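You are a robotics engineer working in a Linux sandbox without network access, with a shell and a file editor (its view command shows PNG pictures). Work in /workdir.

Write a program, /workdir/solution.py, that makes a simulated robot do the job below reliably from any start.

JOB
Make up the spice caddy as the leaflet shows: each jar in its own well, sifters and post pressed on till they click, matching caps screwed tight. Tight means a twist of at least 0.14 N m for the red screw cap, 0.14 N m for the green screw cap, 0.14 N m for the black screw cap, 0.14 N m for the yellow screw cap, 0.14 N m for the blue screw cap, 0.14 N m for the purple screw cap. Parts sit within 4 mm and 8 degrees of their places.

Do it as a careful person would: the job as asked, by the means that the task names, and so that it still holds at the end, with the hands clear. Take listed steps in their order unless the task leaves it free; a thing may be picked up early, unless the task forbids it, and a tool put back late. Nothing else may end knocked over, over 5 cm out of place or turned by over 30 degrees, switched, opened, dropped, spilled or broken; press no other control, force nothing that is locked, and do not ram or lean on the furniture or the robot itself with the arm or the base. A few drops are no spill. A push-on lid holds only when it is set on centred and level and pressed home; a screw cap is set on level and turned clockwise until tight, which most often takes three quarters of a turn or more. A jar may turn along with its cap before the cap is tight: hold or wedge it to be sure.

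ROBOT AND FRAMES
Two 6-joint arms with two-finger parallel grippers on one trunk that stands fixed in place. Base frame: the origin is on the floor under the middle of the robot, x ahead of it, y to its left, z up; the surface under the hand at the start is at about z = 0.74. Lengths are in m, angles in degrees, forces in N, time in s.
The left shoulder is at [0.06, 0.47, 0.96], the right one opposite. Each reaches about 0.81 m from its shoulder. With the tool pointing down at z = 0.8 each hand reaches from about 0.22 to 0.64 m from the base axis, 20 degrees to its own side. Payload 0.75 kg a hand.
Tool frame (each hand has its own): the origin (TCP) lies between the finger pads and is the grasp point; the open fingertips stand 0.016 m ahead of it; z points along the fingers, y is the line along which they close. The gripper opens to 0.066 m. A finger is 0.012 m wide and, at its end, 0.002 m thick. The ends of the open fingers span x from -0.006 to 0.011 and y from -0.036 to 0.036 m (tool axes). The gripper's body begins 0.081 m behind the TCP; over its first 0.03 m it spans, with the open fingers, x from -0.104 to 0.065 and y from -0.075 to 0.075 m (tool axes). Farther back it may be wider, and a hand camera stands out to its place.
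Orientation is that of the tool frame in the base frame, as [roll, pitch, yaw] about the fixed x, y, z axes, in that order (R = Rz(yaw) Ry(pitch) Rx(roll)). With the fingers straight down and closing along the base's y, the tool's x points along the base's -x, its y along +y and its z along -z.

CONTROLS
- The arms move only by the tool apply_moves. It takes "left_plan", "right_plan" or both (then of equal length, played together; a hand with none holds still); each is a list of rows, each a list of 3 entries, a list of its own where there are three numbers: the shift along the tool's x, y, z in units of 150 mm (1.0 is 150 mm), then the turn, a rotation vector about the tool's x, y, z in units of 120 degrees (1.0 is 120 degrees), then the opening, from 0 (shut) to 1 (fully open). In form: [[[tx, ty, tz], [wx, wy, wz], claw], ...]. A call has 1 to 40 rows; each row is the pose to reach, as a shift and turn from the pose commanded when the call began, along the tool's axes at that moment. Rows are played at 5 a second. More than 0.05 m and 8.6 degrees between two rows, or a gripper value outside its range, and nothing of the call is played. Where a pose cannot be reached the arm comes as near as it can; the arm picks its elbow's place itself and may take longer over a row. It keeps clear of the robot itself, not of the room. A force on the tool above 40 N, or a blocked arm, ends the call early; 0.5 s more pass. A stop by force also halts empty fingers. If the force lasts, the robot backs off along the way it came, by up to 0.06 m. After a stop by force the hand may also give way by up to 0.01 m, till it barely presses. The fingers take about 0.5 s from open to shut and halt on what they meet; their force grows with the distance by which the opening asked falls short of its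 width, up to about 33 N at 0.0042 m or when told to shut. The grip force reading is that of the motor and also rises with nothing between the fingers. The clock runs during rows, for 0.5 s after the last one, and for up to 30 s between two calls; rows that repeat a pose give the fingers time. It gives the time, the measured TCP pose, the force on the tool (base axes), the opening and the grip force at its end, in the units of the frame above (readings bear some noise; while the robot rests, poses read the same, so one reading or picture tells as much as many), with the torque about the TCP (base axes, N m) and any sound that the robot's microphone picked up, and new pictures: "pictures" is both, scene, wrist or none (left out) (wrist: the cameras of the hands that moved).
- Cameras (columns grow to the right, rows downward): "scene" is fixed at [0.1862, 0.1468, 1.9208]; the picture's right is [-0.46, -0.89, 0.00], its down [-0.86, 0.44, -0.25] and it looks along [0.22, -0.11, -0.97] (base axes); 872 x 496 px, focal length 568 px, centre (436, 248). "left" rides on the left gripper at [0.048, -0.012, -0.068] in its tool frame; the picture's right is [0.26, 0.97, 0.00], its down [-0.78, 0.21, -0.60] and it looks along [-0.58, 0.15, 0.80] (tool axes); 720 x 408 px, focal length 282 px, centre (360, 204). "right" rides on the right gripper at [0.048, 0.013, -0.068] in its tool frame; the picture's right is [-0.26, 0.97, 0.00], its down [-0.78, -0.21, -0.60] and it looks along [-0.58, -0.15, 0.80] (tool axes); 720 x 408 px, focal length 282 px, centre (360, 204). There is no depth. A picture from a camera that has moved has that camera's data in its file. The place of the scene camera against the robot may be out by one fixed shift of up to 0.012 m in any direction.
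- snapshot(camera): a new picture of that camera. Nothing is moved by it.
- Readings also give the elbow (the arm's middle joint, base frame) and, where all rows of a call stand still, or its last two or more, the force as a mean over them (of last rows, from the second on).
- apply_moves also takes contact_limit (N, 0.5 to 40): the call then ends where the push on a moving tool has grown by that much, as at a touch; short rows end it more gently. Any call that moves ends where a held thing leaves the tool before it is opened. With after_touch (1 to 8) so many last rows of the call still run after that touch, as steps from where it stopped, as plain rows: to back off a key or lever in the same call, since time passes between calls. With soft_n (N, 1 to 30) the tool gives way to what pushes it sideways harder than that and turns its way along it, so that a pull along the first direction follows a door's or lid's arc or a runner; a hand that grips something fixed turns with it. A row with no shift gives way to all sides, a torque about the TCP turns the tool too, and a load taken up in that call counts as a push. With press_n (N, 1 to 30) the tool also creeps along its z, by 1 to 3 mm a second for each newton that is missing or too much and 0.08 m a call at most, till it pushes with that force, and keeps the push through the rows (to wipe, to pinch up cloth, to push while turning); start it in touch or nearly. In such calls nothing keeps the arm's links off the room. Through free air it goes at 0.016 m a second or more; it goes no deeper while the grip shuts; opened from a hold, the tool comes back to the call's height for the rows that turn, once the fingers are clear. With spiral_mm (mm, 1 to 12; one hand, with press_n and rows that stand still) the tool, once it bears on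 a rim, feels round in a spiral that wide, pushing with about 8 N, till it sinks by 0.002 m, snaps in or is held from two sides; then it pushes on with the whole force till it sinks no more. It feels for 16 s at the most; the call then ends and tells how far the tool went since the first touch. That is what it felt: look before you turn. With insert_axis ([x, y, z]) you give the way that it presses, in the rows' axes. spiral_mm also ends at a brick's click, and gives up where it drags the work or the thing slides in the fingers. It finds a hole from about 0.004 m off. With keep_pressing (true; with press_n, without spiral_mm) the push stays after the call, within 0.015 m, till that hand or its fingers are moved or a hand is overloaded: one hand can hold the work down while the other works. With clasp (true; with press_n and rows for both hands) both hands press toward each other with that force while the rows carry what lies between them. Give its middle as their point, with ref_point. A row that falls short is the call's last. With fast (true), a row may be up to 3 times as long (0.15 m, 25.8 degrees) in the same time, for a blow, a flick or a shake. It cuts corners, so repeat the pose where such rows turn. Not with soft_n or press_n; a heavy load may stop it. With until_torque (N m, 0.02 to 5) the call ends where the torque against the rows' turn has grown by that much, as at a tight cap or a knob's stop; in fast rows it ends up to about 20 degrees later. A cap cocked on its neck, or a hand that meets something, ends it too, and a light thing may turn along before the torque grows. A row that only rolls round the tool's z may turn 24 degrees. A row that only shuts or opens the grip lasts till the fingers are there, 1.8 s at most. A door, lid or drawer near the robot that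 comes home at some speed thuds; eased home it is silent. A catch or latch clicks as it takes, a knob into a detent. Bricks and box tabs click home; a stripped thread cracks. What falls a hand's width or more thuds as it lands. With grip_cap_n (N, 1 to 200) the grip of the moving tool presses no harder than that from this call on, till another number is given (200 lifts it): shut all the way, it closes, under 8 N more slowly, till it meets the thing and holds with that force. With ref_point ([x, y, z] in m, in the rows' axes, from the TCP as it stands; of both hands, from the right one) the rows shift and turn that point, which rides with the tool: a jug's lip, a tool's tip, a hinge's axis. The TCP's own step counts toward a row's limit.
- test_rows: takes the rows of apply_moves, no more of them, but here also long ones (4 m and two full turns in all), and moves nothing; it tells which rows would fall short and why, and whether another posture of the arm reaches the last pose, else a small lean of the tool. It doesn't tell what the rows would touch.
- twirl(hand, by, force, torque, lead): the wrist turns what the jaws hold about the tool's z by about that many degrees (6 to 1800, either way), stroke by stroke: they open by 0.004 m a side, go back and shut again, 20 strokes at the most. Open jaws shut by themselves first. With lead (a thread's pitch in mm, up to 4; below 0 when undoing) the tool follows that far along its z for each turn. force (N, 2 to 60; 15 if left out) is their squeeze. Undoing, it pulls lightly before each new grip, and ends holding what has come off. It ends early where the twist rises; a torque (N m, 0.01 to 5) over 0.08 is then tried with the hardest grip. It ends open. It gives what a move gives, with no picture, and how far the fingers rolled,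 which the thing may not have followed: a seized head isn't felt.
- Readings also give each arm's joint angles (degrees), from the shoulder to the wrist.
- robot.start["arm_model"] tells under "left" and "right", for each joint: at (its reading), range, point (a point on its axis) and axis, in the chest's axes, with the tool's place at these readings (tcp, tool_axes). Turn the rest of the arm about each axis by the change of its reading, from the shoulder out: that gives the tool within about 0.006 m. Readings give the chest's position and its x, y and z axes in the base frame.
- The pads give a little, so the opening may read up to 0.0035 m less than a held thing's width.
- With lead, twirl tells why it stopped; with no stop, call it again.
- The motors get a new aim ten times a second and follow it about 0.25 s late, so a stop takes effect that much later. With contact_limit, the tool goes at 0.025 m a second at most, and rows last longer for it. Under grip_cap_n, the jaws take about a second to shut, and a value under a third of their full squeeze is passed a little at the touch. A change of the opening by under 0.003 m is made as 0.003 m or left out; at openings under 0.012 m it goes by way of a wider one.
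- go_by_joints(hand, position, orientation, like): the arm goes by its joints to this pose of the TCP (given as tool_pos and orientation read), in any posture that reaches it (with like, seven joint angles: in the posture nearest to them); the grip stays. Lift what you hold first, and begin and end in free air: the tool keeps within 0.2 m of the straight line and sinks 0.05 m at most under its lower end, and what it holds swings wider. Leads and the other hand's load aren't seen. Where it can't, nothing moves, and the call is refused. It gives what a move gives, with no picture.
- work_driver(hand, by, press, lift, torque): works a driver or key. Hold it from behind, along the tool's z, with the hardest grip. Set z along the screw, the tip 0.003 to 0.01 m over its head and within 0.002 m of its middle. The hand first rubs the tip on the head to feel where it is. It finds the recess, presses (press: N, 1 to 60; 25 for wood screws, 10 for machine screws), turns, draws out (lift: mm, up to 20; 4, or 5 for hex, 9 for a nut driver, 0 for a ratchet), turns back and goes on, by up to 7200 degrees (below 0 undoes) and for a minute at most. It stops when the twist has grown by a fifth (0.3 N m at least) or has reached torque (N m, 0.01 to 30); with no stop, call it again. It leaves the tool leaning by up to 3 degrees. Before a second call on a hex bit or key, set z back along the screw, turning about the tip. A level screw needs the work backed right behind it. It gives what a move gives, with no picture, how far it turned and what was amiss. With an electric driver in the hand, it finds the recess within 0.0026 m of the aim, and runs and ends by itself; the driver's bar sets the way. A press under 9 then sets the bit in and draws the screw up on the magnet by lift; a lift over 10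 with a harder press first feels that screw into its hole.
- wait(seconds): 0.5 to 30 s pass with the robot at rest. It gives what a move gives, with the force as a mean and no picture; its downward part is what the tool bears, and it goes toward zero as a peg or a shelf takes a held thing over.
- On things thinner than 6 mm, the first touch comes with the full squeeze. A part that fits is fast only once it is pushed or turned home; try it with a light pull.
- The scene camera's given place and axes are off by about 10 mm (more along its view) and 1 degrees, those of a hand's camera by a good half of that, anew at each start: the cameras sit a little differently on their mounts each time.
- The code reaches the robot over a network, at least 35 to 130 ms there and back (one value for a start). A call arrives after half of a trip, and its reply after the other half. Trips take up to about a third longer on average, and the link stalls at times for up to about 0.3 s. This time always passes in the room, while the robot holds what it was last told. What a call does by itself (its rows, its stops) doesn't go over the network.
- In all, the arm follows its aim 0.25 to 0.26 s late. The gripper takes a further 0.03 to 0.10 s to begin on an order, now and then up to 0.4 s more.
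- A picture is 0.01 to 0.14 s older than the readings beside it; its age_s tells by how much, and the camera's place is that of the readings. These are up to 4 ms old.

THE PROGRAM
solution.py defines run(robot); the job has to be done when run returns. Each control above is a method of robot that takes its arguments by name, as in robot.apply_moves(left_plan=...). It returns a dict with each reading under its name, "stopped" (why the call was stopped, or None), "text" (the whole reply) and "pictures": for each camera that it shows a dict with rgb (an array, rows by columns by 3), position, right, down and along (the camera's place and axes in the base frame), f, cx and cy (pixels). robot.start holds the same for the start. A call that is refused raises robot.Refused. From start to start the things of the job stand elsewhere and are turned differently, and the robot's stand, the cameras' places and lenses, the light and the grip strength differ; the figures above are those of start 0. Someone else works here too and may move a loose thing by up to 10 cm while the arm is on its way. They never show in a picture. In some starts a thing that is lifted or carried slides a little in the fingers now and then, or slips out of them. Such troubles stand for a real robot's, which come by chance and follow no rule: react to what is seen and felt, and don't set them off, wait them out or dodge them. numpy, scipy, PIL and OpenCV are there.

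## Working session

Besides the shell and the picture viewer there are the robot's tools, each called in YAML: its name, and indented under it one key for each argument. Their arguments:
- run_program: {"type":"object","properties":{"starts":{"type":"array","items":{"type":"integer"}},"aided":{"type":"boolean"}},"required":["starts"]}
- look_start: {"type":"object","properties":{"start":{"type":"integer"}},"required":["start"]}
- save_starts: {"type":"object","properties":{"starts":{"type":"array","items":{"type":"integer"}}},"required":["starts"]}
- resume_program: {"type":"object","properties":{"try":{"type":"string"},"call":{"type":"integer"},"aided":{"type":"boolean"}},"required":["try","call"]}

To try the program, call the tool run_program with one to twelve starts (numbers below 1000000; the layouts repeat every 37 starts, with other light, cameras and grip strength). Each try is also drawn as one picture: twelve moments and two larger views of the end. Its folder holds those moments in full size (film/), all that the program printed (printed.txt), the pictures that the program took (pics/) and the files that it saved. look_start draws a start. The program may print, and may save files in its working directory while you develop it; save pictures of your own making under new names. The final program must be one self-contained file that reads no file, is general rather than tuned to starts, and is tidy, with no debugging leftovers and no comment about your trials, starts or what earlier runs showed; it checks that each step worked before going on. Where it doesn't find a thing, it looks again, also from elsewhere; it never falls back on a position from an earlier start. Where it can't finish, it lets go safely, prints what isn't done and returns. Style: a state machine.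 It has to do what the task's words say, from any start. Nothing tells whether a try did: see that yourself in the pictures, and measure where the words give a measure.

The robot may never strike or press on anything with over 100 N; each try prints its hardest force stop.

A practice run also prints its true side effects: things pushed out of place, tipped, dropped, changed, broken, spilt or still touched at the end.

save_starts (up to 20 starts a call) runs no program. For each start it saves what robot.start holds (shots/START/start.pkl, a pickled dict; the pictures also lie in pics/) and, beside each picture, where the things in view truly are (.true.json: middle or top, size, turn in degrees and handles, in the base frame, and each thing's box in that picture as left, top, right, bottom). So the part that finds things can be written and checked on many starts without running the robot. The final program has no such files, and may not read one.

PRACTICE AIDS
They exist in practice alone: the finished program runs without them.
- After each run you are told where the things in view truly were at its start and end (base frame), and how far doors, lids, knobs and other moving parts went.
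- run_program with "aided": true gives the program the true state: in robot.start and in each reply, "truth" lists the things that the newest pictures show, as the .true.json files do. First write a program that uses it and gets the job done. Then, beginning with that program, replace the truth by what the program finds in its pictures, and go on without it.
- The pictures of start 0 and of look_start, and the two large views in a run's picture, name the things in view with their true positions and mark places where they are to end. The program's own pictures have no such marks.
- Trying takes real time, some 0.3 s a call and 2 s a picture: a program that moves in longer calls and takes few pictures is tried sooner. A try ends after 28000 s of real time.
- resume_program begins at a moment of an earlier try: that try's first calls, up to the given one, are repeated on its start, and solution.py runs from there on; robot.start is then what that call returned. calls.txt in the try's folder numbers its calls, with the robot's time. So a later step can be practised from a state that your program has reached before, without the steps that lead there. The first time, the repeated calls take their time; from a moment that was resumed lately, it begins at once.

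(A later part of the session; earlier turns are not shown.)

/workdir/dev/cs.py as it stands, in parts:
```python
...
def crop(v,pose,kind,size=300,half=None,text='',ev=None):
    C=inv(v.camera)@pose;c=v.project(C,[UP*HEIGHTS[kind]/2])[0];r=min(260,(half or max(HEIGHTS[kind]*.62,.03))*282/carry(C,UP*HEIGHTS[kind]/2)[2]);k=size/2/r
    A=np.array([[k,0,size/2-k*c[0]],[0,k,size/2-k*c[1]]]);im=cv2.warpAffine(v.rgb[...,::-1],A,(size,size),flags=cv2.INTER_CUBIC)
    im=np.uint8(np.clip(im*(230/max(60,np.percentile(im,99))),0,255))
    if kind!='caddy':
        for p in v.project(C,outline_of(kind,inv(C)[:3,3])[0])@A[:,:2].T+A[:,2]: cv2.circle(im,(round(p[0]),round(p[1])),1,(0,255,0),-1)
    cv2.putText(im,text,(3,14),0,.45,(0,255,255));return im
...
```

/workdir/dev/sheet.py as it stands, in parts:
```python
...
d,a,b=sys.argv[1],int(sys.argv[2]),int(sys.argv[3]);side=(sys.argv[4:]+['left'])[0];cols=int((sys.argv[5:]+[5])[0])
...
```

run_program:
  starts: [436,437,438,439,440,441,442,443,444,445,446,447]

```text
start 436: the program ran to its end; ended at 2185 s after 1600 calls; force stops 0; side effects: none; picture: runs/042_start436/film.png
truly, at the start (base frame, m): spice caddy middle [0.535, 0.082, 0.769], turned -83.0 degrees; square paprika jar middle [0.418, 0.42, 0.802], turned 135.0 degrees; square thyme jar middle [0.498, 0.261, 0.762], turned -8.0 degrees; square pepper jar middle [0.616, 0.268, 0.776], turned -1.0 degrees; square mustard jar middle [0.52, 0.494, 0.802], turned -79.0 degrees; square salt jar middle [0.709, 0.521, 0.762], turned 111.0 degrees; square onion jar middle [0.353, 0.523, 0.802], turned -30.0 degrees; sifter middle [0.504, -0.172, 0.756], turned -175.0 degrees; red screw cap middle [0.33, -0.053, 0.753], turned 93.0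 degrees; sifter middle [0.409, -0.094, 0.746], turned 175.0 degrees; green screw cap middle [0.635, -0.311, 0.759], turned 168.0 degrees; sifter middle [0.295, -0.124, 0.753], turned 98.0 degrees; black screw cap middle [0.608, -0.414, 0.753], turned 157.0 degrees; sifter middle [0.388, -0.246, 0.756], turned -107.0 degrees; yellow screw cap middle [0.492, -0.311, 0.763], turned -91.0 degrees; sifter middle [0.486, -0.402, 0.746], turned -38.0 degrees
truly, at the end (base frame, m): spice caddy middle [0.434, 0.182, 0.769], turned -82.0 degrees; square paprika jar middle [0.378, 0.255, 0.802], turned 95.0 degrees; square thyme jar middle [0.389, 0.176, 0.802], turned 95.0 degrees; square pepper jar middle [0.399, 0.096, 0.802], turned 5.0 degrees; square mustard jar middle [0.469, 0.267, 0.802], turned -85.0 degrees; square salt jar middle [0.48, 0.188, 0.802], turned 5.0 degrees; square onion jar middle [0.491, 0.108, 0.802], turned 5.0 degrees; red screw cap middle [0.378, 0.255, 0.847], turned -70.0 degrees; green screw cap middle [0.389, 0.176, 0.847], turned 64.0 degrees; black screw cap middle [0.399, 0.096, 0.847], turned 66.0 degrees; yellow screw cap middle [0.469, 0.267, 0.847], turned 170.0 degrees; blue screw cap middle [0.48, 0.188, 0.847], turned 141.0 degrees; purple screw cap middle [0.491, 0.108, 0.847], turned 140.0 degrees; carrying post middle [0.434, 0.182, 0.847], turned -122.0 degrees; tea light middle [0.4, -0.567, 0.748], turned -90.0 degrees; slate board middle [0.468, 0.443, 0.745], turned -86.0 degrees
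The spice caddy is made up.

start 437: the program ran to its end; ended at 2256 s after 1595 calls; force stops 0; side effects: none; picture: runs/042_start437/film.png
truly, at the start (base frame, m): spice caddy middle [0.528, 0.045, 0.769], turned -84.0 degrees; square paprika jar middle [0.32, 0.218, 0.792], turned 19.0 degrees; square thyme jar middle [0.313, 0.376, 0.802], turned -173.0 degrees; square pepper jar middle [0.287, 0.591, 0.762], turned -79.0 degrees; square mustard jar middle [0.506, 0.472, 0.802], turned -72.0 degrees; square salt jar middle [0.409, 0.413, 0.802], turned 17.0 degrees; square onion jar middle [0.54, 0.227, 0.792], turned 171.0 degrees; sifter middle [0.569, -0.131, 0.746], turned 100.0 degrees; red screw cap middle [0.643, -0.444, 0.753], turned 1.0 degrees; sifter middle [0.357, -0.131, 0.746], turned -142.0 degrees; green screw cap middle [0.348, -0.048, 0.753], turned 122.0 degrees; sifter middle [0.317, -0.259, 0.756], turned -86.0 degrees; sifter middle [0.429, -0.434, 0.746], turned 0.0 degrees; yellow screw cap middle [0.496, -0.369, 0.763], turned -90.0 degrees; sifter middle [0.495, -0.281, 0.756], turned -8.0 degrees; blue screw cap middle [0.667, -0.212, 0.753], turned -108.0 degrees
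truly, at the end (base frame, m): spice caddy middle [0.411, 0.138, 0.769], turned -85.0 degrees; square paprika jar middle [0.358, 0.213, 0.802], turned 3.0 degrees; square thyme jar middle [0.366, 0.134, 0.802], turned 93.0 degrees; square pepper jar middle [0.373, 0.054, 0.802], turned 3.0 degrees; square mustard jar middle [0.45, 0.222, 0.802], turned -177.0 degrees; square salt jar middle [0.457, 0.142, 0.802], turned 3.0 degrees; square onion jar middle [0.464, 0.063, 0.802], turned 94.0 degrees; red screw cap middle [0.358, 0.213, 0.847], turned -87.0 degrees; green screw cap middle [0.366, 0.134, 0.847], turned -26.0 degrees; black screw cap middle [0.373, 0.054, 0.847], turned -102.0 degrees; yellow screw cap middle [0.45, 0.222, 0.847], turned 2.0 degrees; blue screw cap middle [0.457, 0.142, 0.847], turned -137.0 degrees; purple screw cap middle [0.464, 0.063, 0.847], turned -144.0 degrees; carrying post middle [0.411, 0.138, 0.847], turned 43.0 degrees; slate board middle [0.461, 0.415, 0.745], turned -79.0 degrees; tea light middle [0.4, -0.617, 0.748], turned -90.0 degrees
Setback with the mustard cap: stopped in row 5 (right hand): the held thing left the tool
Setback with the post: stopped in row 5 (left hand): the held thing left the tool
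The spice caddy is made up.

start 438: the program ran to its end; ended at 2023 s after 1473 calls; force stops 0; side effects: none; picture: runs/042_start438/film.png
truly, at the start (base frame, m): spice caddy middle [0.478, 0.042, 0.769], turned -85.0 degrees; square paprika jar middle [0.278, 0.229, 0.792], turned 156.0 degrees; square thyme jar middle [0.31, 0.446, 0.802], turned 45.0 degrees; square pepper jar middle [0.298, 0.592, 0.762], turned 6.0 degrees; square mustard jar middle [0.476, 0.447, 0.802], turned -82.0 degrees; square salt jar middle [0.554, 0.324, 0.802], turned 10.0 degrees; square onion jar middle [0.475, 0.591, 0.762], turned -64.0 degrees; sifter middle [0.377, -0.126, 0.746], turned -3.0 degrees; red screw cap middle [0.476, -0.296, 0.763], turned 119.0 degrees; sifter middle [0.32, -0.3, 0.756], turned -110.0 degrees; green screw cap middle [0.456, -0.137, 0.753], turned 65.0 degrees; sifter middle [0.271, -0.125, 0.746], turned -121.0 degrees; black screw cap middle [0.338, -0.453, 0.753], turned -80.0 degrees; sifter middle [0.298, -0.04, 0.746], turned -34.0 degrees; yellow screw cap middle [0.446, -0.369, 0.763], turned -90.0 degrees; sifter middle [0.558, -0.129, 0.746], turned -4.0 degrees
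truly, at the end (base frame, m): spice caddy middle [0.397, 0.128, 0.769], turned -88.0 degrees; square paprika jar middle [0.348, 0.206, 0.802], turned -90.0 degrees; square thyme jar middle [0.351, 0.126, 0.802], turned 0.0 degrees; square pepper jar middle [0.355, 0.046, 0.802], turned -90.0 degrees; square mustard jar middle [0.44, 0.21, 0.802], turned 180.0 degrees; square salt jar middle [0.443, 0.13, 0.802], turned 0.0 degrees; square onion jar middle [0.447, 0.05, 0.802], turned 0.0 degrees; red screw cap middle [0.348, 0.206, 0.847], turned -32.0 degrees; green screw cap middle [0.351, 0.126, 0.847], turned -90.0 degrees; black screw cap middle [0.355, 0.046, 0.847], turned -102.0 degrees; yellow screw cap middle [0.44, 0.21, 0.847], turned 148.0 degrees; blue screw cap middle [0.443, 0.13, 0.847], turned 58.0 degrees; purple screw cap middle [0.447, 0.05, 0.847], turned -39.0 degrees; carrying post middle [0.397, 0.128, 0.847], turned -78.0 degrees; slate board middle [0.422, 0.399, 0.745], turned -89.0 degrees; tea light middle [0.35, -0.617, 0.748], turned -90.0 degrees
Setback with the salt cap: the salt cap is not where it was
The spice caddy is made up.

start 439: the program ran to its end; ended at 2008 s after 1475 calls; force stops 0; side effects: none; picture: runs/042_start439/film.png
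truly, at the start (base frame, m): spice caddy middle [0.459, 0.053, 0.769], turned -93.0 degrees; square paprika jar middle [0.514, 0.361, 0.802], turned 133.0 degrees; square thyme jar middle [0.463, 0.219, 0.779], turned 92.0 degrees; square pepper jar middle [0.308, 0.402, 0.802], turned -86.0 degrees; square mustard jar middle [0.452, 0.46, 0.802], turned -80.0 degrees; square salt jar middle [0.359, 0.491, 0.802], turned -124.0 degrees; square onion jar middle [0.533, 0.443, 0.802], turned 32.0 degrees; sifter middle [0.583, -0.134, 0.746], turned -6.0 degrees; red screw cap middle [0.49, -0.463, 0.753], turned 129.0 degrees; sifter middle [0.384, -0.462, 0.746], turned 179.0 degrees; green screw cap middle [0.335, -0.14, 0.753], turned -107.0 degrees; sifter middle [0.284, -0.494, 0.746], turned 93.0 degrees; black screw cap middle [0.534, -0.335, 0.763], turned 106.0 degrees; sifter middle [0.304, -0.225, 0.756], turned 10.0 degrees; yellow screw cap middle [0.446, -0.369, 0.763], turned -90.0 degrees; sifter middle [0.422, -0.128, 0.746], turned 56.0 degrees
truly, at the end (base frame, m): spice caddy middle [0.394, 0.118, 0.769], turned -94.0 degrees; square paprika jar middle [0.353, 0.2, 0.802], turned 83.0 degrees; square thyme jar middle [0.348, 0.121, 0.802], turned -97.0 degrees; square pepper jar middle [0.342, 0.041, 0.802], turned 173.0 degrees; square mustard jar middle [0.445, 0.194, 0.802], turned 173.0 degrees; square salt jar middle [0.44, 0.114, 0.802], turned 173.0 degrees; square onion jar middle [0.434, 0.035, 0.802], turned -7.0 degrees; red screw cap middle [0.353, 0.2, 0.847], turned 39.0 degrees; green screw cap middle [0.348, 0.121, 0.847], turned 96.0 degrees; black screw cap middle [0.342, 0.041, 0.847], turned -37.0 degrees; yellow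 screw cap middle [0.445, 0.194, 0.847], turned 15.0 degrees; blue screw cap middle [0.44, 0.114, 0.847], turned 174.0 degrees; purple screw cap middle [0.434, 0.035, 0.847], turned -36.0 degrees; carrying post middle [0.394, 0.118, 0.847], turned 45.0 degrees; slate board middle [0.4, 0.409, 0.745], turned -87.0 degrees; tea light middle [0.35, -0.617, 0.748], turned -90.0 degrees
Setback with the post: the post is not where it was
The spice caddy is made up.

start 440: the program ran to its end; ended at 2225 s after 1567 calls; force stops 0; side effects: none; picture: runs/042_start440/film.png
truly, at the start (base frame, m): spice caddy middle [0.529, 0.056, 0.769], turned -80.0 degrees; square paprika jar middle [0.358, 0.365, 0.802], turned 9.0 degrees; square thyme jar middle [0.47, 0.641, 0.762], turned -98.0 degrees; square pepper jar middle [0.361, 0.613, 0.792], turned 154.0 degrees; square mustard jar middle [0.532, 0.476, 0.802], turned -96.0 degrees; square salt jar middle [0.467, 0.235, 0.762], turned 10.0 degrees; square onion jar middle [0.31, 0.226, 0.792], turned -171.0 degrees; sifter middle [0.327, 0.147, 0.746], turned -49.0 degrees; red screw cap middle [0.599, -0.383, 0.753], turned 38.0 degrees; sifter middle [0.303, -0.24, 0.756], turned -120.0 degrees; green screw cap middle [0.342, -0.131, 0.763], turned 121.0 degrees; sifter middle [0.436, -0.319, 0.756], turned 58.0 degrees; black screw cap middle [0.679, -0.323, 0.753], turned -179.0 degrees; sifter middle [0.524, -0.409, 0.746], turned 151.0 degrees; yellow screw cap middle [0.498, -0.315, 0.763], turned -89.0 degrees; sifter middle [0.293, 0.022, 0.746], turned 80.0 degrees
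truly, at the end (base frame, m): spice caddy middle [0.416, 0.151, 0.769], turned -78.0 degrees; square paprika jar middle [0.354, 0.22, 0.802], turned -81.0 degrees; square thyme jar middle [0.371, 0.141, 0.802], turned 9.0 degrees; square pepper jar middle [0.387, 0.063, 0.802], turned 99.0 degrees; square mustard jar middle [0.444, 0.238, 0.802], turned -171.0 degrees; square salt jar middle [0.461, 0.16, 0.802], turned 99.0 degrees; square onion jar middle [0.477, 0.082, 0.802], turned -171.0 degrees; red screw cap middle [0.354, 0.22, 0.847], turned -124.0 degrees; green screw cap middle [0.371, 0.141, 0.847], turned -36.0 degrees; black screw cap middle [0.387, 0.063, 0.847], turned 39.0 degrees; yellow screw cap middle [0.444, 0.238, 0.847], turned 158.0 degrees; blue screw cap middle [0.461, 0.16, 0.847], turned -6.0 degrees; purple screw cap middle [0.477, 0.082, 0.847], turned 55.0 degrees; carrying post middle [0.416, 0.151, 0.847], turned -87.0 degrees; tea light middle [0.4, -0.567, 0.748], turned -90.0 degrees; slate board middle [0.467, 0.443, 0.745], turned -103.0 degrees
The spice caddy is made up.

start 441: the program ran to its end; ended at 2314 s after 1596 calls; force stops 0; side effects: none; picture: runs/042_start441/film.png
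truly, at the start (base frame, m): spice caddy middle [0.445, 0.097, 0.769], turned -89.0 degrees; square paprika jar middle [0.615, 0.596, 0.762], turned 132.0 degrees; square thyme jar middle [0.301, 0.167, 0.792], turned 95.0 degrees; square pepper jar middle [0.509, 0.438, 0.802], turned -38.0 degrees; square mustard jar middle [0.44, 0.518, 0.802], turned -76.0 degrees; square salt jar middle [0.318, 0.5, 0.802], turned 76.0 degrees; square onion jar middle [0.415, 0.645, 0.762], turned -145.0 degrees; sifter middle [0.408, -0.083, 0.746], turned -175.0 degrees; red screw cap middle [0.508, -0.39, 0.753], turned -151.0 degrees; sifter middle [0.355, -0.293, 0.756], turned 175.0 degrees; green screw cap middle [0.593, -0.166, 0.758], turned -93.0 degrees; sifter middle [0.404, -0.421, 0.746], turned 59.0 degrees; black screw cap middle [0.333, -0.382, 0.753], turned 75.0 degrees; sifter middle [0.472, -0.169, 0.756], turned -91.0 degrees; yellow screw cap middle [0.446, -0.319, 0.763], turned -90.0 degrees; sifter middle [0.341, -0.167, 0.756], turned -78.0 degrees
truly, at the end (base frame, m): spice caddy middle [0.433, 0.164, 0.769], turned -91.0 degrees; square paprika jar middle [0.388, 0.244, 0.802], turned -93.0 degrees; square thyme jar middle [0.387, 0.164, 0.802], turned 87.0 degrees; square pepper jar middle [0.386, 0.084, 0.802], turned -93.0 degrees; square mustard jar middle [0.48, 0.243, 0.802], turned 177.0 degrees; square salt jar middle [0.479, 0.163, 0.802], turned 87.0 degrees; square onion jar middle [0.478, 0.083, 0.802], turned 87.0 degrees; red screw cap middle [0.388, 0.244, 0.847], turned -168.0 degrees; green screw cap middle [0.387, 0.164, 0.847], turned -112.0 degrees; black screw cap middle [0.386, 0.084, 0.847], turned -156.0 degrees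; yellow screw cap middle [0.48, 0.243, 0.847], turned 163.0 degrees; blue screw cap middle [0.479, 0.163, 0.847], turned -62.0 degrees; purple screw cap middle [0.478, 0.083, 0.847], turned -37.0 degrees; carrying post middle [0.433, 0.164, 0.847], turned -9.0 degrees; slate board middle [0.391, 0.464, 0.745], turned -83.0 degrees; tea light middle [0.35, -0.567, 0.748], turned -90.0 degrees
Setback with the mustard sifter: the mustard sifter is not where it was
The spice caddy is made up.

start 442: the program ran to its end; ended at 1997 s after 1457 calls; force stops 0; side effects: none; picture: runs/042_start442/film.png
truly, at the start (base frame, m): spice caddy middle [0.505, 0.092, 0.769], turned -90.0 degrees; square paprika jar middle [0.399, 0.313, 0.802], turned -85.0 degrees; square thyme jar middle [0.593, 0.523, 0.802], turned 62.0 degrees; square pepper jar middle [0.384, 0.612, 0.762], turned -16.0 degrees; square mustard jar middle [0.515, 0.464, 0.802], turned -87.0 degrees; square salt jar middle [0.622, 0.265, 0.792], turned -38.0 degrees; square onion jar middle [0.552, 0.3, 0.802], turned -87.0 degrees; sifter middle [0.44, -0.08, 0.746], turned -11.0 degrees; red screw cap middle [0.398, -0.34, 0.763], turned 41.0 degrees; sifter middle [0.595, -0.215, 0.756], turned -75.0 degrees; green screw cap middle [0.332, -0.044, 0.753], turned 35.0 degrees; sifter middle [0.313, -0.298, 0.756], turned 103.0 degrees; black screw cap middle [0.484, -0.398, 0.753], turned 164.0 degrees; sifter middle [0.343, -0.149, 0.756], turned 66.0 degrees; yellow screw cap middle [0.496, -0.319, 0.763], turned -90.0 degrees; sifter middle [0.3, -0.23, 0.756], turned -159.0 degrees
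truly, at the end (base frame, m): spice caddy middle [0.423, 0.14, 0.769], turned -90.0 degrees; square paprika jar middle [0.376, 0.219, 0.802], turned 178.0 degrees; square thyme jar middle [0.377, 0.139, 0.802], turned 88.0 degrees; square pepper jar middle [0.378, 0.059, 0.802], turned -92.0 degrees; square mustard jar middle [0.468, 0.22, 0.802], turned 178.0 degrees; square salt jar middle [0.469, 0.14, 0.802], turned -92.0 degrees; square onion jar middle [0.469, 0.06, 0.802], turned 178.0 degrees; red screw cap middle [0.376, 0.219, 0.847], turned -135.0 degrees; green screw cap middle [0.377, 0.139, 0.847], turned 174.0 degrees; black screw cap middle [0.378, 0.059, 0.847], turned -18.0 degrees; yellow screw cap middle [0.468, 0.22, 0.847], turned -2.0 degrees; blue screw cap middle [0.469, 0.14, 0.847], turned 159.0 degrees; purple screw cap middle [0.469, 0.06, 0.847], turned 162.0 degrees; carrying post middle [0.423, 0.14, 0.847], turned -23.0 degrees; slate board middle [0.457, 0.42, 0.745], turned -94.0 degrees; tea light middle [0.4, -0.567, 0.748], turned -90.0 degrees
Setback with the mustard cap: the mustard cap does not go in
The spice caddy is made up.

start 443: the program ran to its end; ended at 2293 s after 1591 calls; force stops 0; side effects: none; picture: runs/042_start443/film.png
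truly, at the start (base frame, m): spice caddy middle [0.514, 0.099, 0.769], turned -99.0 degrees; square paprika jar middle [0.322, 0.148, 0.792], turned -42.0 degrees; square thyme jar middle [0.476, 0.257, 0.786], turned -7.0 degrees; square pepper jar middle [0.531, 0.257, 0.784], turned 159.0 degrees; square mustard jar middle [0.494, 0.474, 0.802], turned -81.0 degrees; square salt jar middle [0.455, 0.374, 0.802], turned -36.0 degrees; square onion jar middle [0.289, 0.609, 0.762], turned -71.0 degrees; sifter middle [0.595, -0.079, 0.746], turned 73.0 degrees; red screw cap middle [0.36, -0.191, 0.763], turned 113.0 degrees; sifter middle [0.301, -0.078, 0.746], turned 48.0 degrees; green screw cap middle [0.332, -0.403, 0.753], turned -47.0 degrees; sifter middle [0.417, -0.363, 0.754], turned 151.0 degrees; black screw cap middle [0.634, -0.233, 0.759], turned -83.0 degrees; sifter middle [0.354, 0.039, 0.746], turned 133.0 degrees; yellow screw cap middle [0.496, -0.319, 0.763], turned -90.0 degrees; sifter middle [0.743, -0.353, 0.746], turned -57.0 degrees
truly, at the end (base frame, m): spice caddy middle [0.432, 0.151, 0.769], turned -98.0 degrees; square paprika jar middle [0.399, 0.237, 0.802], turned -101.0 degrees; square thyme jar middle [0.387, 0.158, 0.802], turned 79.0 degrees; square pepper jar middle [0.375, 0.079, 0.802], turned -100.0 degrees; square mustard jar middle [0.49, 0.223, 0.802], turned 169.0 degrees; square salt jar middle [0.478, 0.144, 0.802], turned -11.0 degrees; square onion jar middle [0.466, 0.065, 0.802], turned -11.0 degrees; red screw cap middle [0.399, 0.237, 0.847], turned -28.0 degrees; green screw cap middle [0.387, 0.158, 0.847], turned -161.0 degrees; black screw cap middle [0.375, 0.079, 0.847], turned -100.0 degrees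; yellow screw cap middle [0.49, 0.223, 0.847], turned 169.0 degrees; blue screw cap middle [0.478, 0.144, 0.847], turned 93.0 degrees; purple screw cap middle [0.466, 0.065, 0.847], turned -117.0 degrees; carrying post middle [0.432, 0.151, 0.847], turned -120.0 degrees; slate board middle [0.441, 0.424, 0.745], turned -88.0 degrees; tea light middle [0.4, -0.567, 0.748], turned -90.0 degrees
The spice caddy is made up.

start 444: the program ran to its end; ended at 2113 s after 1505 calls; force stops 0; side effects: none; picture: runs/042_start444/film.png
truly, at the start (base frame, m): spice caddy middle [0.503, 0.112, 0.769], turned -90.0 degrees; square paprika jar middle [0.363, 0.625, 0.762], turned 84.0 degrees; square thyme jar middle [0.312, 0.464, 0.802], turned 17.0 degrees; square pepper jar middle [0.442, 0.569, 0.792], turned 6.0 degrees; square mustard jar middle [0.488, 0.479, 0.802], turned -80.0 degrees; square salt jar middle [0.441, 0.376, 0.802], turned -108.0 degrees; square onion jar middle [0.318, 0.257, 0.792], turned -70.0 degrees; sifter middle [0.325, -0.055, 0.746], turned 95.0 degrees; red screw cap middle [0.542, -0.257, 0.763], turned 178.0 degrees; sifter middle [0.297, 0.061, 0.746], turned -105.0 degrees; green screw cap middle [0.434, -0.387, 0.753], turned -63.0 degrees; sifter middle [0.336, -0.4, 0.746], turned -151.0 degrees; black screw cap middle [0.552, -0.416, 0.753], turned -33.0 degrees; sifter middle [0.713, -0.25, 0.746], turned -161.0 degrees; yellow screw cap middle [0.496, -0.319, 0.763], turned -90.0 degrees; sifter middle [0.316, -0.163, 0.756], turned -152.0 degrees
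truly, at the end (base frame, m): spice caddy middle [0.429, 0.163, 0.769], turned -91.0 degrees; square paprika jar middle [0.385, 0.244, 0.802], turned 86.0 degrees; square thyme jar middle [0.383, 0.164, 0.802], turned -94.0 degrees; square pepper jar middle [0.381, 0.084, 0.802], turned -94.0 degrees; square mustard jar middle [0.477, 0.242, 0.802], turned 176.0 degrees; square salt jar middle [0.475, 0.162, 0.802], turned -4.0 degrees; square onion jar middle [0.473, 0.082, 0.802], turned -4.0 degrees; red screw cap middle [0.385, 0.244, 0.847], turned 83.0 degrees; green screw cap middle [0.383, 0.164, 0.847], turned 131.0 degrees; black screw cap middle [0.381, 0.084, 0.847], turned -154.0 degrees; yellow screw cap middle [0.477, 0.242, 0.847], turned 157.0 degrees; blue screw cap middle [0.475, 0.162, 0.847], turned -4.0 degrees; purple screw cap middle [0.473, 0.082, 0.847], turned 145.0 degrees; carrying post middle [0.654, 0.288, 0.756], turned 142.0 degrees; slate board middle [0.436, 0.428, 0.745], turned -87.0 degrees; tea light middle [0.4, -0.567, 0.748], turned -90.0 degrees
Setback with the paprika jar: stopped in row 8 (left hand): the held thing left the tool
Setback with the post: the post is not where it was
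Setback with the post: there is no way to take the post
Setback with the post: there is no way to take the post
Setback with the post: there is no way to take the post
Setback with the post: there is no way to take the post
Setback with the post: there is no way to take the post
Setback with the post: there is no way to take the post
Setback with the post: there is no way to take the post
Setback with the post: there is no way to take the post
Not done: the post (there is no way to take the post)

start 445: the program ran to its end; ended at 2189 s after 1589 calls; force stops 0; side effects: none; picture: runs/042_start445/film.png
truly, at the start (base frame, m): spice caddy middle [0.534, 0.07, 0.769], turned -85.0 degrees; square paprika jar middle [0.703, 0.449, 0.762], turned 24.0 degrees; square thyme jar middle [0.457, 0.517, 0.802], turned 174.0 degrees; square pepper jar middle [0.368, 0.186, 0.762], turned 70.0 degrees; square mustard jar middle [0.515, 0.462, 0.802], turned -72.0 degrees; square salt jar middle [0.597, 0.257, 0.762], turned -43.0 degrees; square onion jar middle [0.341, 0.338, 0.802], turned -144.0 degrees; sifter middle [0.331, -0.114, 0.746], turned -101.0 degrees; red screw cap middle [0.655, -0.389, 0.753], turned 20.0 degrees; sifter middle [0.567, -0.117, 0.746], turned -116.0 degrees; green screw cap middle [0.315, -0.292, 0.763], turned -16.0 degrees; sifter middle [0.301, -0.387, 0.756], turned 175.0 degrees; black screw cap middle [0.653, -0.317, 0.753], turned 171.0 degrees; sifter middle [0.351, -0.502, 0.746], turned 45.0 degrees; yellow screw cap middle [0.496, -0.369, 0.763], turned -90.0 degrees; sifter middle [0.492, -0.211, 0.756], turned -67.0 degrees
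truly, at the end (base frame, m): spice caddy middle [0.383, 0.125, 0.769], turned -84.0 degrees; square paprika jar middle [0.329, 0.2, 0.802], turned 93.0 degrees; square thyme jar middle [0.337, 0.121, 0.802], turned 4.0 degrees; square pepper jar middle [0.345, 0.041, 0.802], turned 3.0 degrees; square mustard jar middle [0.421, 0.209, 0.802], turned -87.0 degrees; square salt jar middle [0.429, 0.13, 0.802], turned -176.0 degrees; square onion jar middle [0.437, 0.05, 0.802], turned -177.0 degrees; red screw cap middle [0.329, 0.2, 0.847], turned -86.0 degrees; green screw cap middle [0.337, 0.121, 0.847], turned 173.0 degrees; black screw cap middle [0.345, 0.041, 0.847], turned 93.0 degrees; yellow screw cap middle [0.421, 0.209, 0.847], turned 173.0 degrees; blue screw cap middle [0.429, 0.13, 0.847], turned 81.0 degrees; purple screw cap middle [0.437, 0.05, 0.847], turned -13.0 degrees; carrying post middle [0.383, 0.125, 0.847], turned -76.0 degrees; slate board middle [0.471, 0.404, 0.745], turned -79.0 degrees; tea light middle [0.4, -0.617, 0.748], turned -90.0 degrees
The spice caddy is made up.

start 446: the program ran to its end; ended at 2125 s after 1526 calls; force stops 0; side effects: none; picture: runs/042_start446/film.png
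truly, at the start (base frame, m): spice caddy middle [0.531, 0.095, 0.769], turned -94.0 degrees; square paprika jar middle [0.699, 0.424, 0.762], turned -109.0 degrees; square thyme jar middle [0.461, 0.624, 0.762], turned -48.0 degrees; square pepper jar middle [0.377, 0.474, 0.802], turned -45.0 degrees; square mustard jar middle [0.518, 0.472, 0.802], turned -94.0 degrees; square salt jar middle [0.552, 0.246, 0.786], turned 161.0 degrees; square onion jar middle [0.329, 0.259, 0.792], turned -66.0 degrees; sifter middle [0.573, -0.242, 0.756], turned 159.0 degrees; red screw cap middle [0.393, -0.32, 0.763], turned 6.0 degrees; sifter middle [0.302, 0.162, 0.746], turned 94.0 degrees; green screw cap middle [0.357, -0.05, 0.753], turned 63.0 degrees; sifter middle [0.458, -0.409, 0.746], turned 17.0 degrees; black screw cap middle [0.654, -0.355, 0.753], turned 20.0 degrees; sifter middle [0.344, -0.22, 0.756], turned 88.0 degrees; yellow screw cap middle [0.496, -0.319, 0.763], turned -90.0 degrees; sifter middle [0.574, -0.412, 0.746], turned 151.0 degrees
truly, at the end (base frame, m): spice caddy middle [0.434, 0.169, 0.769], turned -96.0 degrees; square paprika jar middle [0.396, 0.253, 0.802], turned -98.0 degrees; square thyme jar middle [0.388, 0.173, 0.802], turned -8.0 degrees; square pepper jar middle [0.38, 0.094, 0.802], turned -98.0 degrees; square mustard jar middle [0.487, 0.244, 0.802], turned 172.0 degrees; square salt jar middle [0.48, 0.164, 0.802], turned -98.0 degrees; square onion jar middle [0.472, 0.084, 0.802], turned 82.0 degrees; red screw cap middle [0.396, 0.253, 0.847], turned -112.0 degrees; green screw cap middle [0.388, 0.173, 0.847], turned -110.0 degrees; black screw cap middle [0.38, 0.094, 0.847], turned -114.0 degrees; yellow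 screw cap middle [0.487, 0.244, 0.847], turned 171.0 degrees; blue screw cap middle [0.48, 0.164, 0.847], turned 80.0 degrees; purple screw cap middle [0.472, 0.085, 0.847], turned 35.0 degrees; carrying post middle [0.434, 0.169, 0.847], turned 39.0 degrees; tea light middle [0.4, -0.567, 0.748], turned -90.0 degrees; slate board middle [0.455, 0.435, 0.745], turned -101.0 degrees
The spice caddy is made up.

start 447: the program ran to its end; ended at 2156 s after 1542 calls; force stops 0; side effects: none; picture: runs/042_start447/film.png
truly, at the start (base frame, m): spice caddy middle [0.53, 0.083, 0.769], turned -85.0 degrees; square paprika jar middle [0.376, 0.625, 0.762], turned 2.0 degrees; square thyme jar middle [0.518, 0.286, 0.792], turned 90.0 degrees; square pepper jar middle [0.352, 0.427, 0.802], turned 50.0 degrees; square mustard jar middle [0.51, 0.495, 0.802], turned -81.0 degrees; square salt jar middle [0.417, 0.359, 0.802], turned 78.0 degrees; square onion jar middle [0.474, 0.556, 0.802], turned -92.0 degrees; sifter middle [0.412, -0.247, 0.756], turned 132.0 degrees; red screw cap middle [0.66, -0.307, 0.753], turned 96.0 degrees; sifter middle [0.332, -0.266, 0.756], turned 139.0 degrees; green screw cap middle [0.327, 0.027, 0.753], turned 86.0 degrees; sifter middle [0.57, -0.139, 0.756], turned -103.0 degrees; black screw cap middle [0.633, -0.377, 0.753], turned -50.0 degrees; sifter middle [0.351, -0.402, 0.746], turned -138.0 degrees; yellow screw cap middle [0.496, -0.319, 0.763], turned -90.0 degrees; sifter middle [0.55, -0.21, 0.756], turned 50.0 degrees
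truly, at the end (base frame, m): spice caddy middle [0.442, 0.181, 0.769], turned -88.0 degrees; square paprika jar middle [0.394, 0.259, 0.802], turned 180.0 degrees; square thyme jar middle [0.397, 0.179, 0.802], turned 89.0 degrees; square pepper jar middle [0.399, 0.099, 0.802], turned 0.0 degrees; square mustard jar middle [0.486, 0.263, 0.802], turned 180.0 degrees; square salt jar middle [0.488, 0.183, 0.802], turned -1.0 degrees; square onion jar middle [0.491, 0.103, 0.802], turned -91.0 degrees; red screw cap middle [0.394, 0.259, 0.847], turned 1.0 degrees; green screw cap middle [0.397, 0.179, 0.847], turned -15.0 degrees; black screw cap middle [0.399, 0.099, 0.847], turned 90.0 degrees; yellow screw cap middle [0.486, 0.263, 0.847], turned -179.0 degrees; blue screw cap middle [0.488, 0.183, 0.847], turned -1.0 degrees; purple screw cap middle [0.491, 0.103, 0.847], turned -103.0 degrees; carrying post middle [0.442, 0.181, 0.847], turned -113.0 degrees; tea light middle [0.4, -0.567, 0.748], turned -90.0 degrees; slate board middle [0.456, 0.445, 0.745], turned -88.0 degrees
The spice caddy is made up.
```

View /workdir/runs/042_start444/film.png

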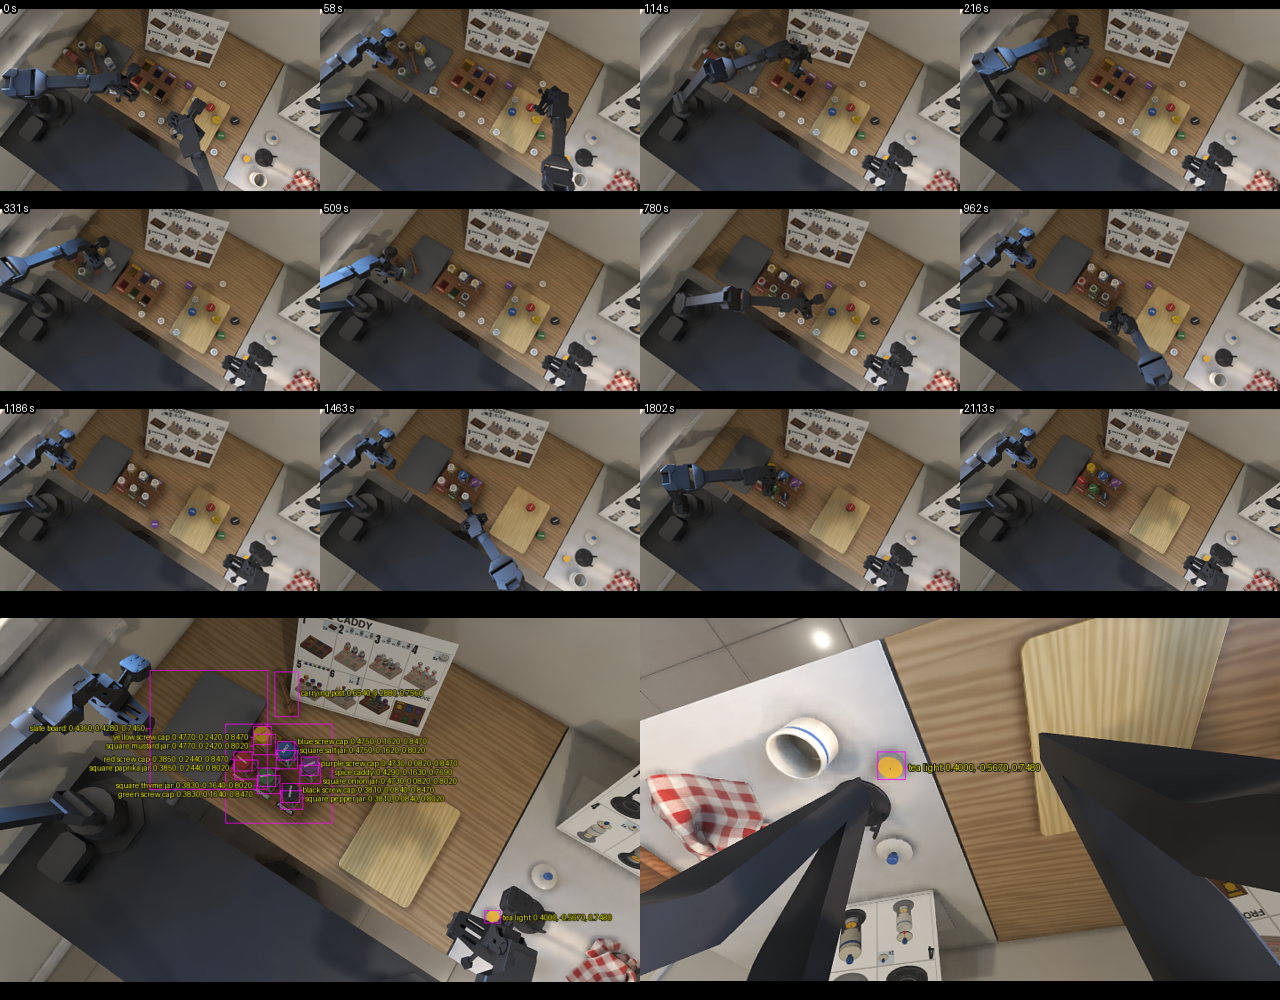

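```bash
cd /workdir; ls runs/042_start444 runs/042_start444/film; ls runs/042_start444/pics | tail -8; tail -5 runs/042_start444/calls.txt | cut -c1-200; python3 - <<'E'
import json,glob,pickle
print(444%37, [d for d in glob.glob('runs/*') if int(d.split('start')[1])%37==444%37])
E
cat dev/sheet.py
```

```text
runs/042_start444:
calls.txt
film
film.png
pics
printed.txt
solution.py

runs/042_start444/film:
00_0s.png
01_58s.png
02_114s.png
03_216s.png
04_331s.png
05_509s.png
06_780s.png
07_962s.png
08_1186s.png
09_1463s.png
10_1802s.png
11_2113s.png
977_right.json
977_right.png
986_right.json
986_right.png
988_right.json
988_right.png
998_right.json
998_right.png
1501 2104.8 s apply_moves
1502 2105.7 s apply_moves
1503 2107.6 s apply_moves
1504 2108.6 s apply_moves
1505 2112.6 s apply_moves
0 ['runs/032_start407', 'runs/025_start222', 'runs/003_start0', 'runs/019_start111', 'runs/042_start444', 'runs/031_start333', 'runs/005_start37', 'runs/005_start74', 'runs/005_start0']
"""python3 dev/sheet.py RUNDIR a b [side] [cols] : contact sheet of the pictures numbered a..b -> v/sheet.png"""
import glob,json,sys
from PIL import Image,ImageDraw
d,a,b=sys.argv[1],int(sys.argv[2]),int(sys.argv[3]);side=(sys.argv[4:]+['left'])[0];cols=int((sys.argv[5:]+[5])[0])
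num=lambda f:int(f.split('/')[-1].split('_')[0])
fs=[f for f in sorted(glob.glob(f'/workdir/runs/{d}/pics/*_{side}.png'),key=num) if a<=num(f)<=b][:cols*6]
w=min(720,1800//cols);h=w*408//720
im=Image.new('RGB',(w*cols,h*((len(fs)+cols-1)//cols)))
for i,f in enumerate(fs):
    t=Image.open(f).resize((w,h));ImageDraw.Draw(t).text((3,3),str(num(f))+str([round(x,2) for x in json.load(open(f[:-3]+'json'))['position']]),fill=(255,255,0));im.paste(t,(w*(i%cols),h*(i//cols)))
im.save('/workdir/v/sheet.png');print(len(fs),num(fs[0]),num(fs[-1]))
```

```bash
cd /workdir; python3 - <<'E'
from PIL import Image
import glob
fs=sorted(glob.glob('runs/042_start444/film/*.png'))
ims=[Image.open(fs[k]).crop((150,20,520,260)).resize((740,480)) for k in (4,5,6,11)]
o=Image.new('RGB',(1480,960))
for i,m in enumerate(ims): o.paste(m,(740*(i%2),480*(i//2)))
o.save('v/q.png')
E
ls runs/042_start444/pics/*_left.png | sed 's/.*\///' | sort -n | tail -30 | tr '\n' ' '; awk '$2>500 && $2<560' runs/042_start444/calls.txt | head -3
```

```text
1448_left.png 1450_left.png 1452_left.png 1466_left.png 1468_left.png 1472_left.png 1483_left.png 1499_left.png 1509_left.png 1511_left.png 1514_left.png 1516_left.png 1518_left.png 1520_left.png 1522_left.png 1524_left.png 1528_left.png 1530_left.png 1532_left.png 1534_left.png 1536_left.png 1538_left.png 1540_left.png 1542_left.png 1544_left.png 1546_left.png 1554_left.png 1556_left.png 1564_left.png 1567_left.png 316 501.0 s apply_moves
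317 504.0 s apply_moves
318 504.8 s apply_moves
```

View /workdir/v/q.png

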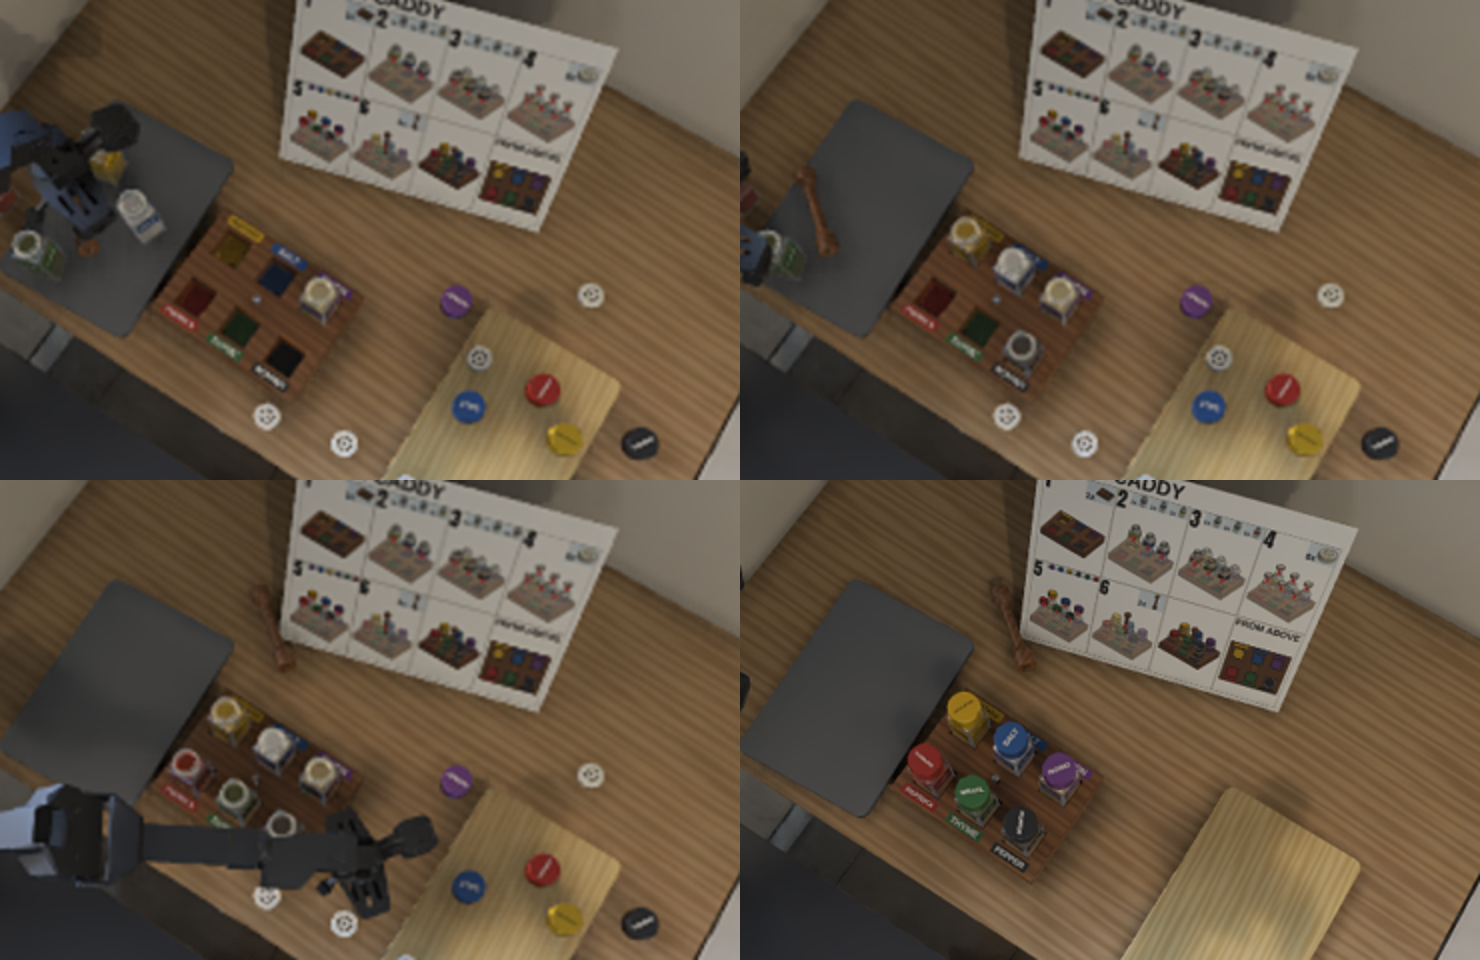

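```bash
cd /workdir; awk '$2>509 && $2<700' runs/042_start444/calls.txt | awk 'NR==1{print} END{print}'; python3 dev/sheet.py 042_start444 345 460 left 5
```

```text
320 509.5 s apply_moves
445 697.0 s apply_moves
26 350 453
```

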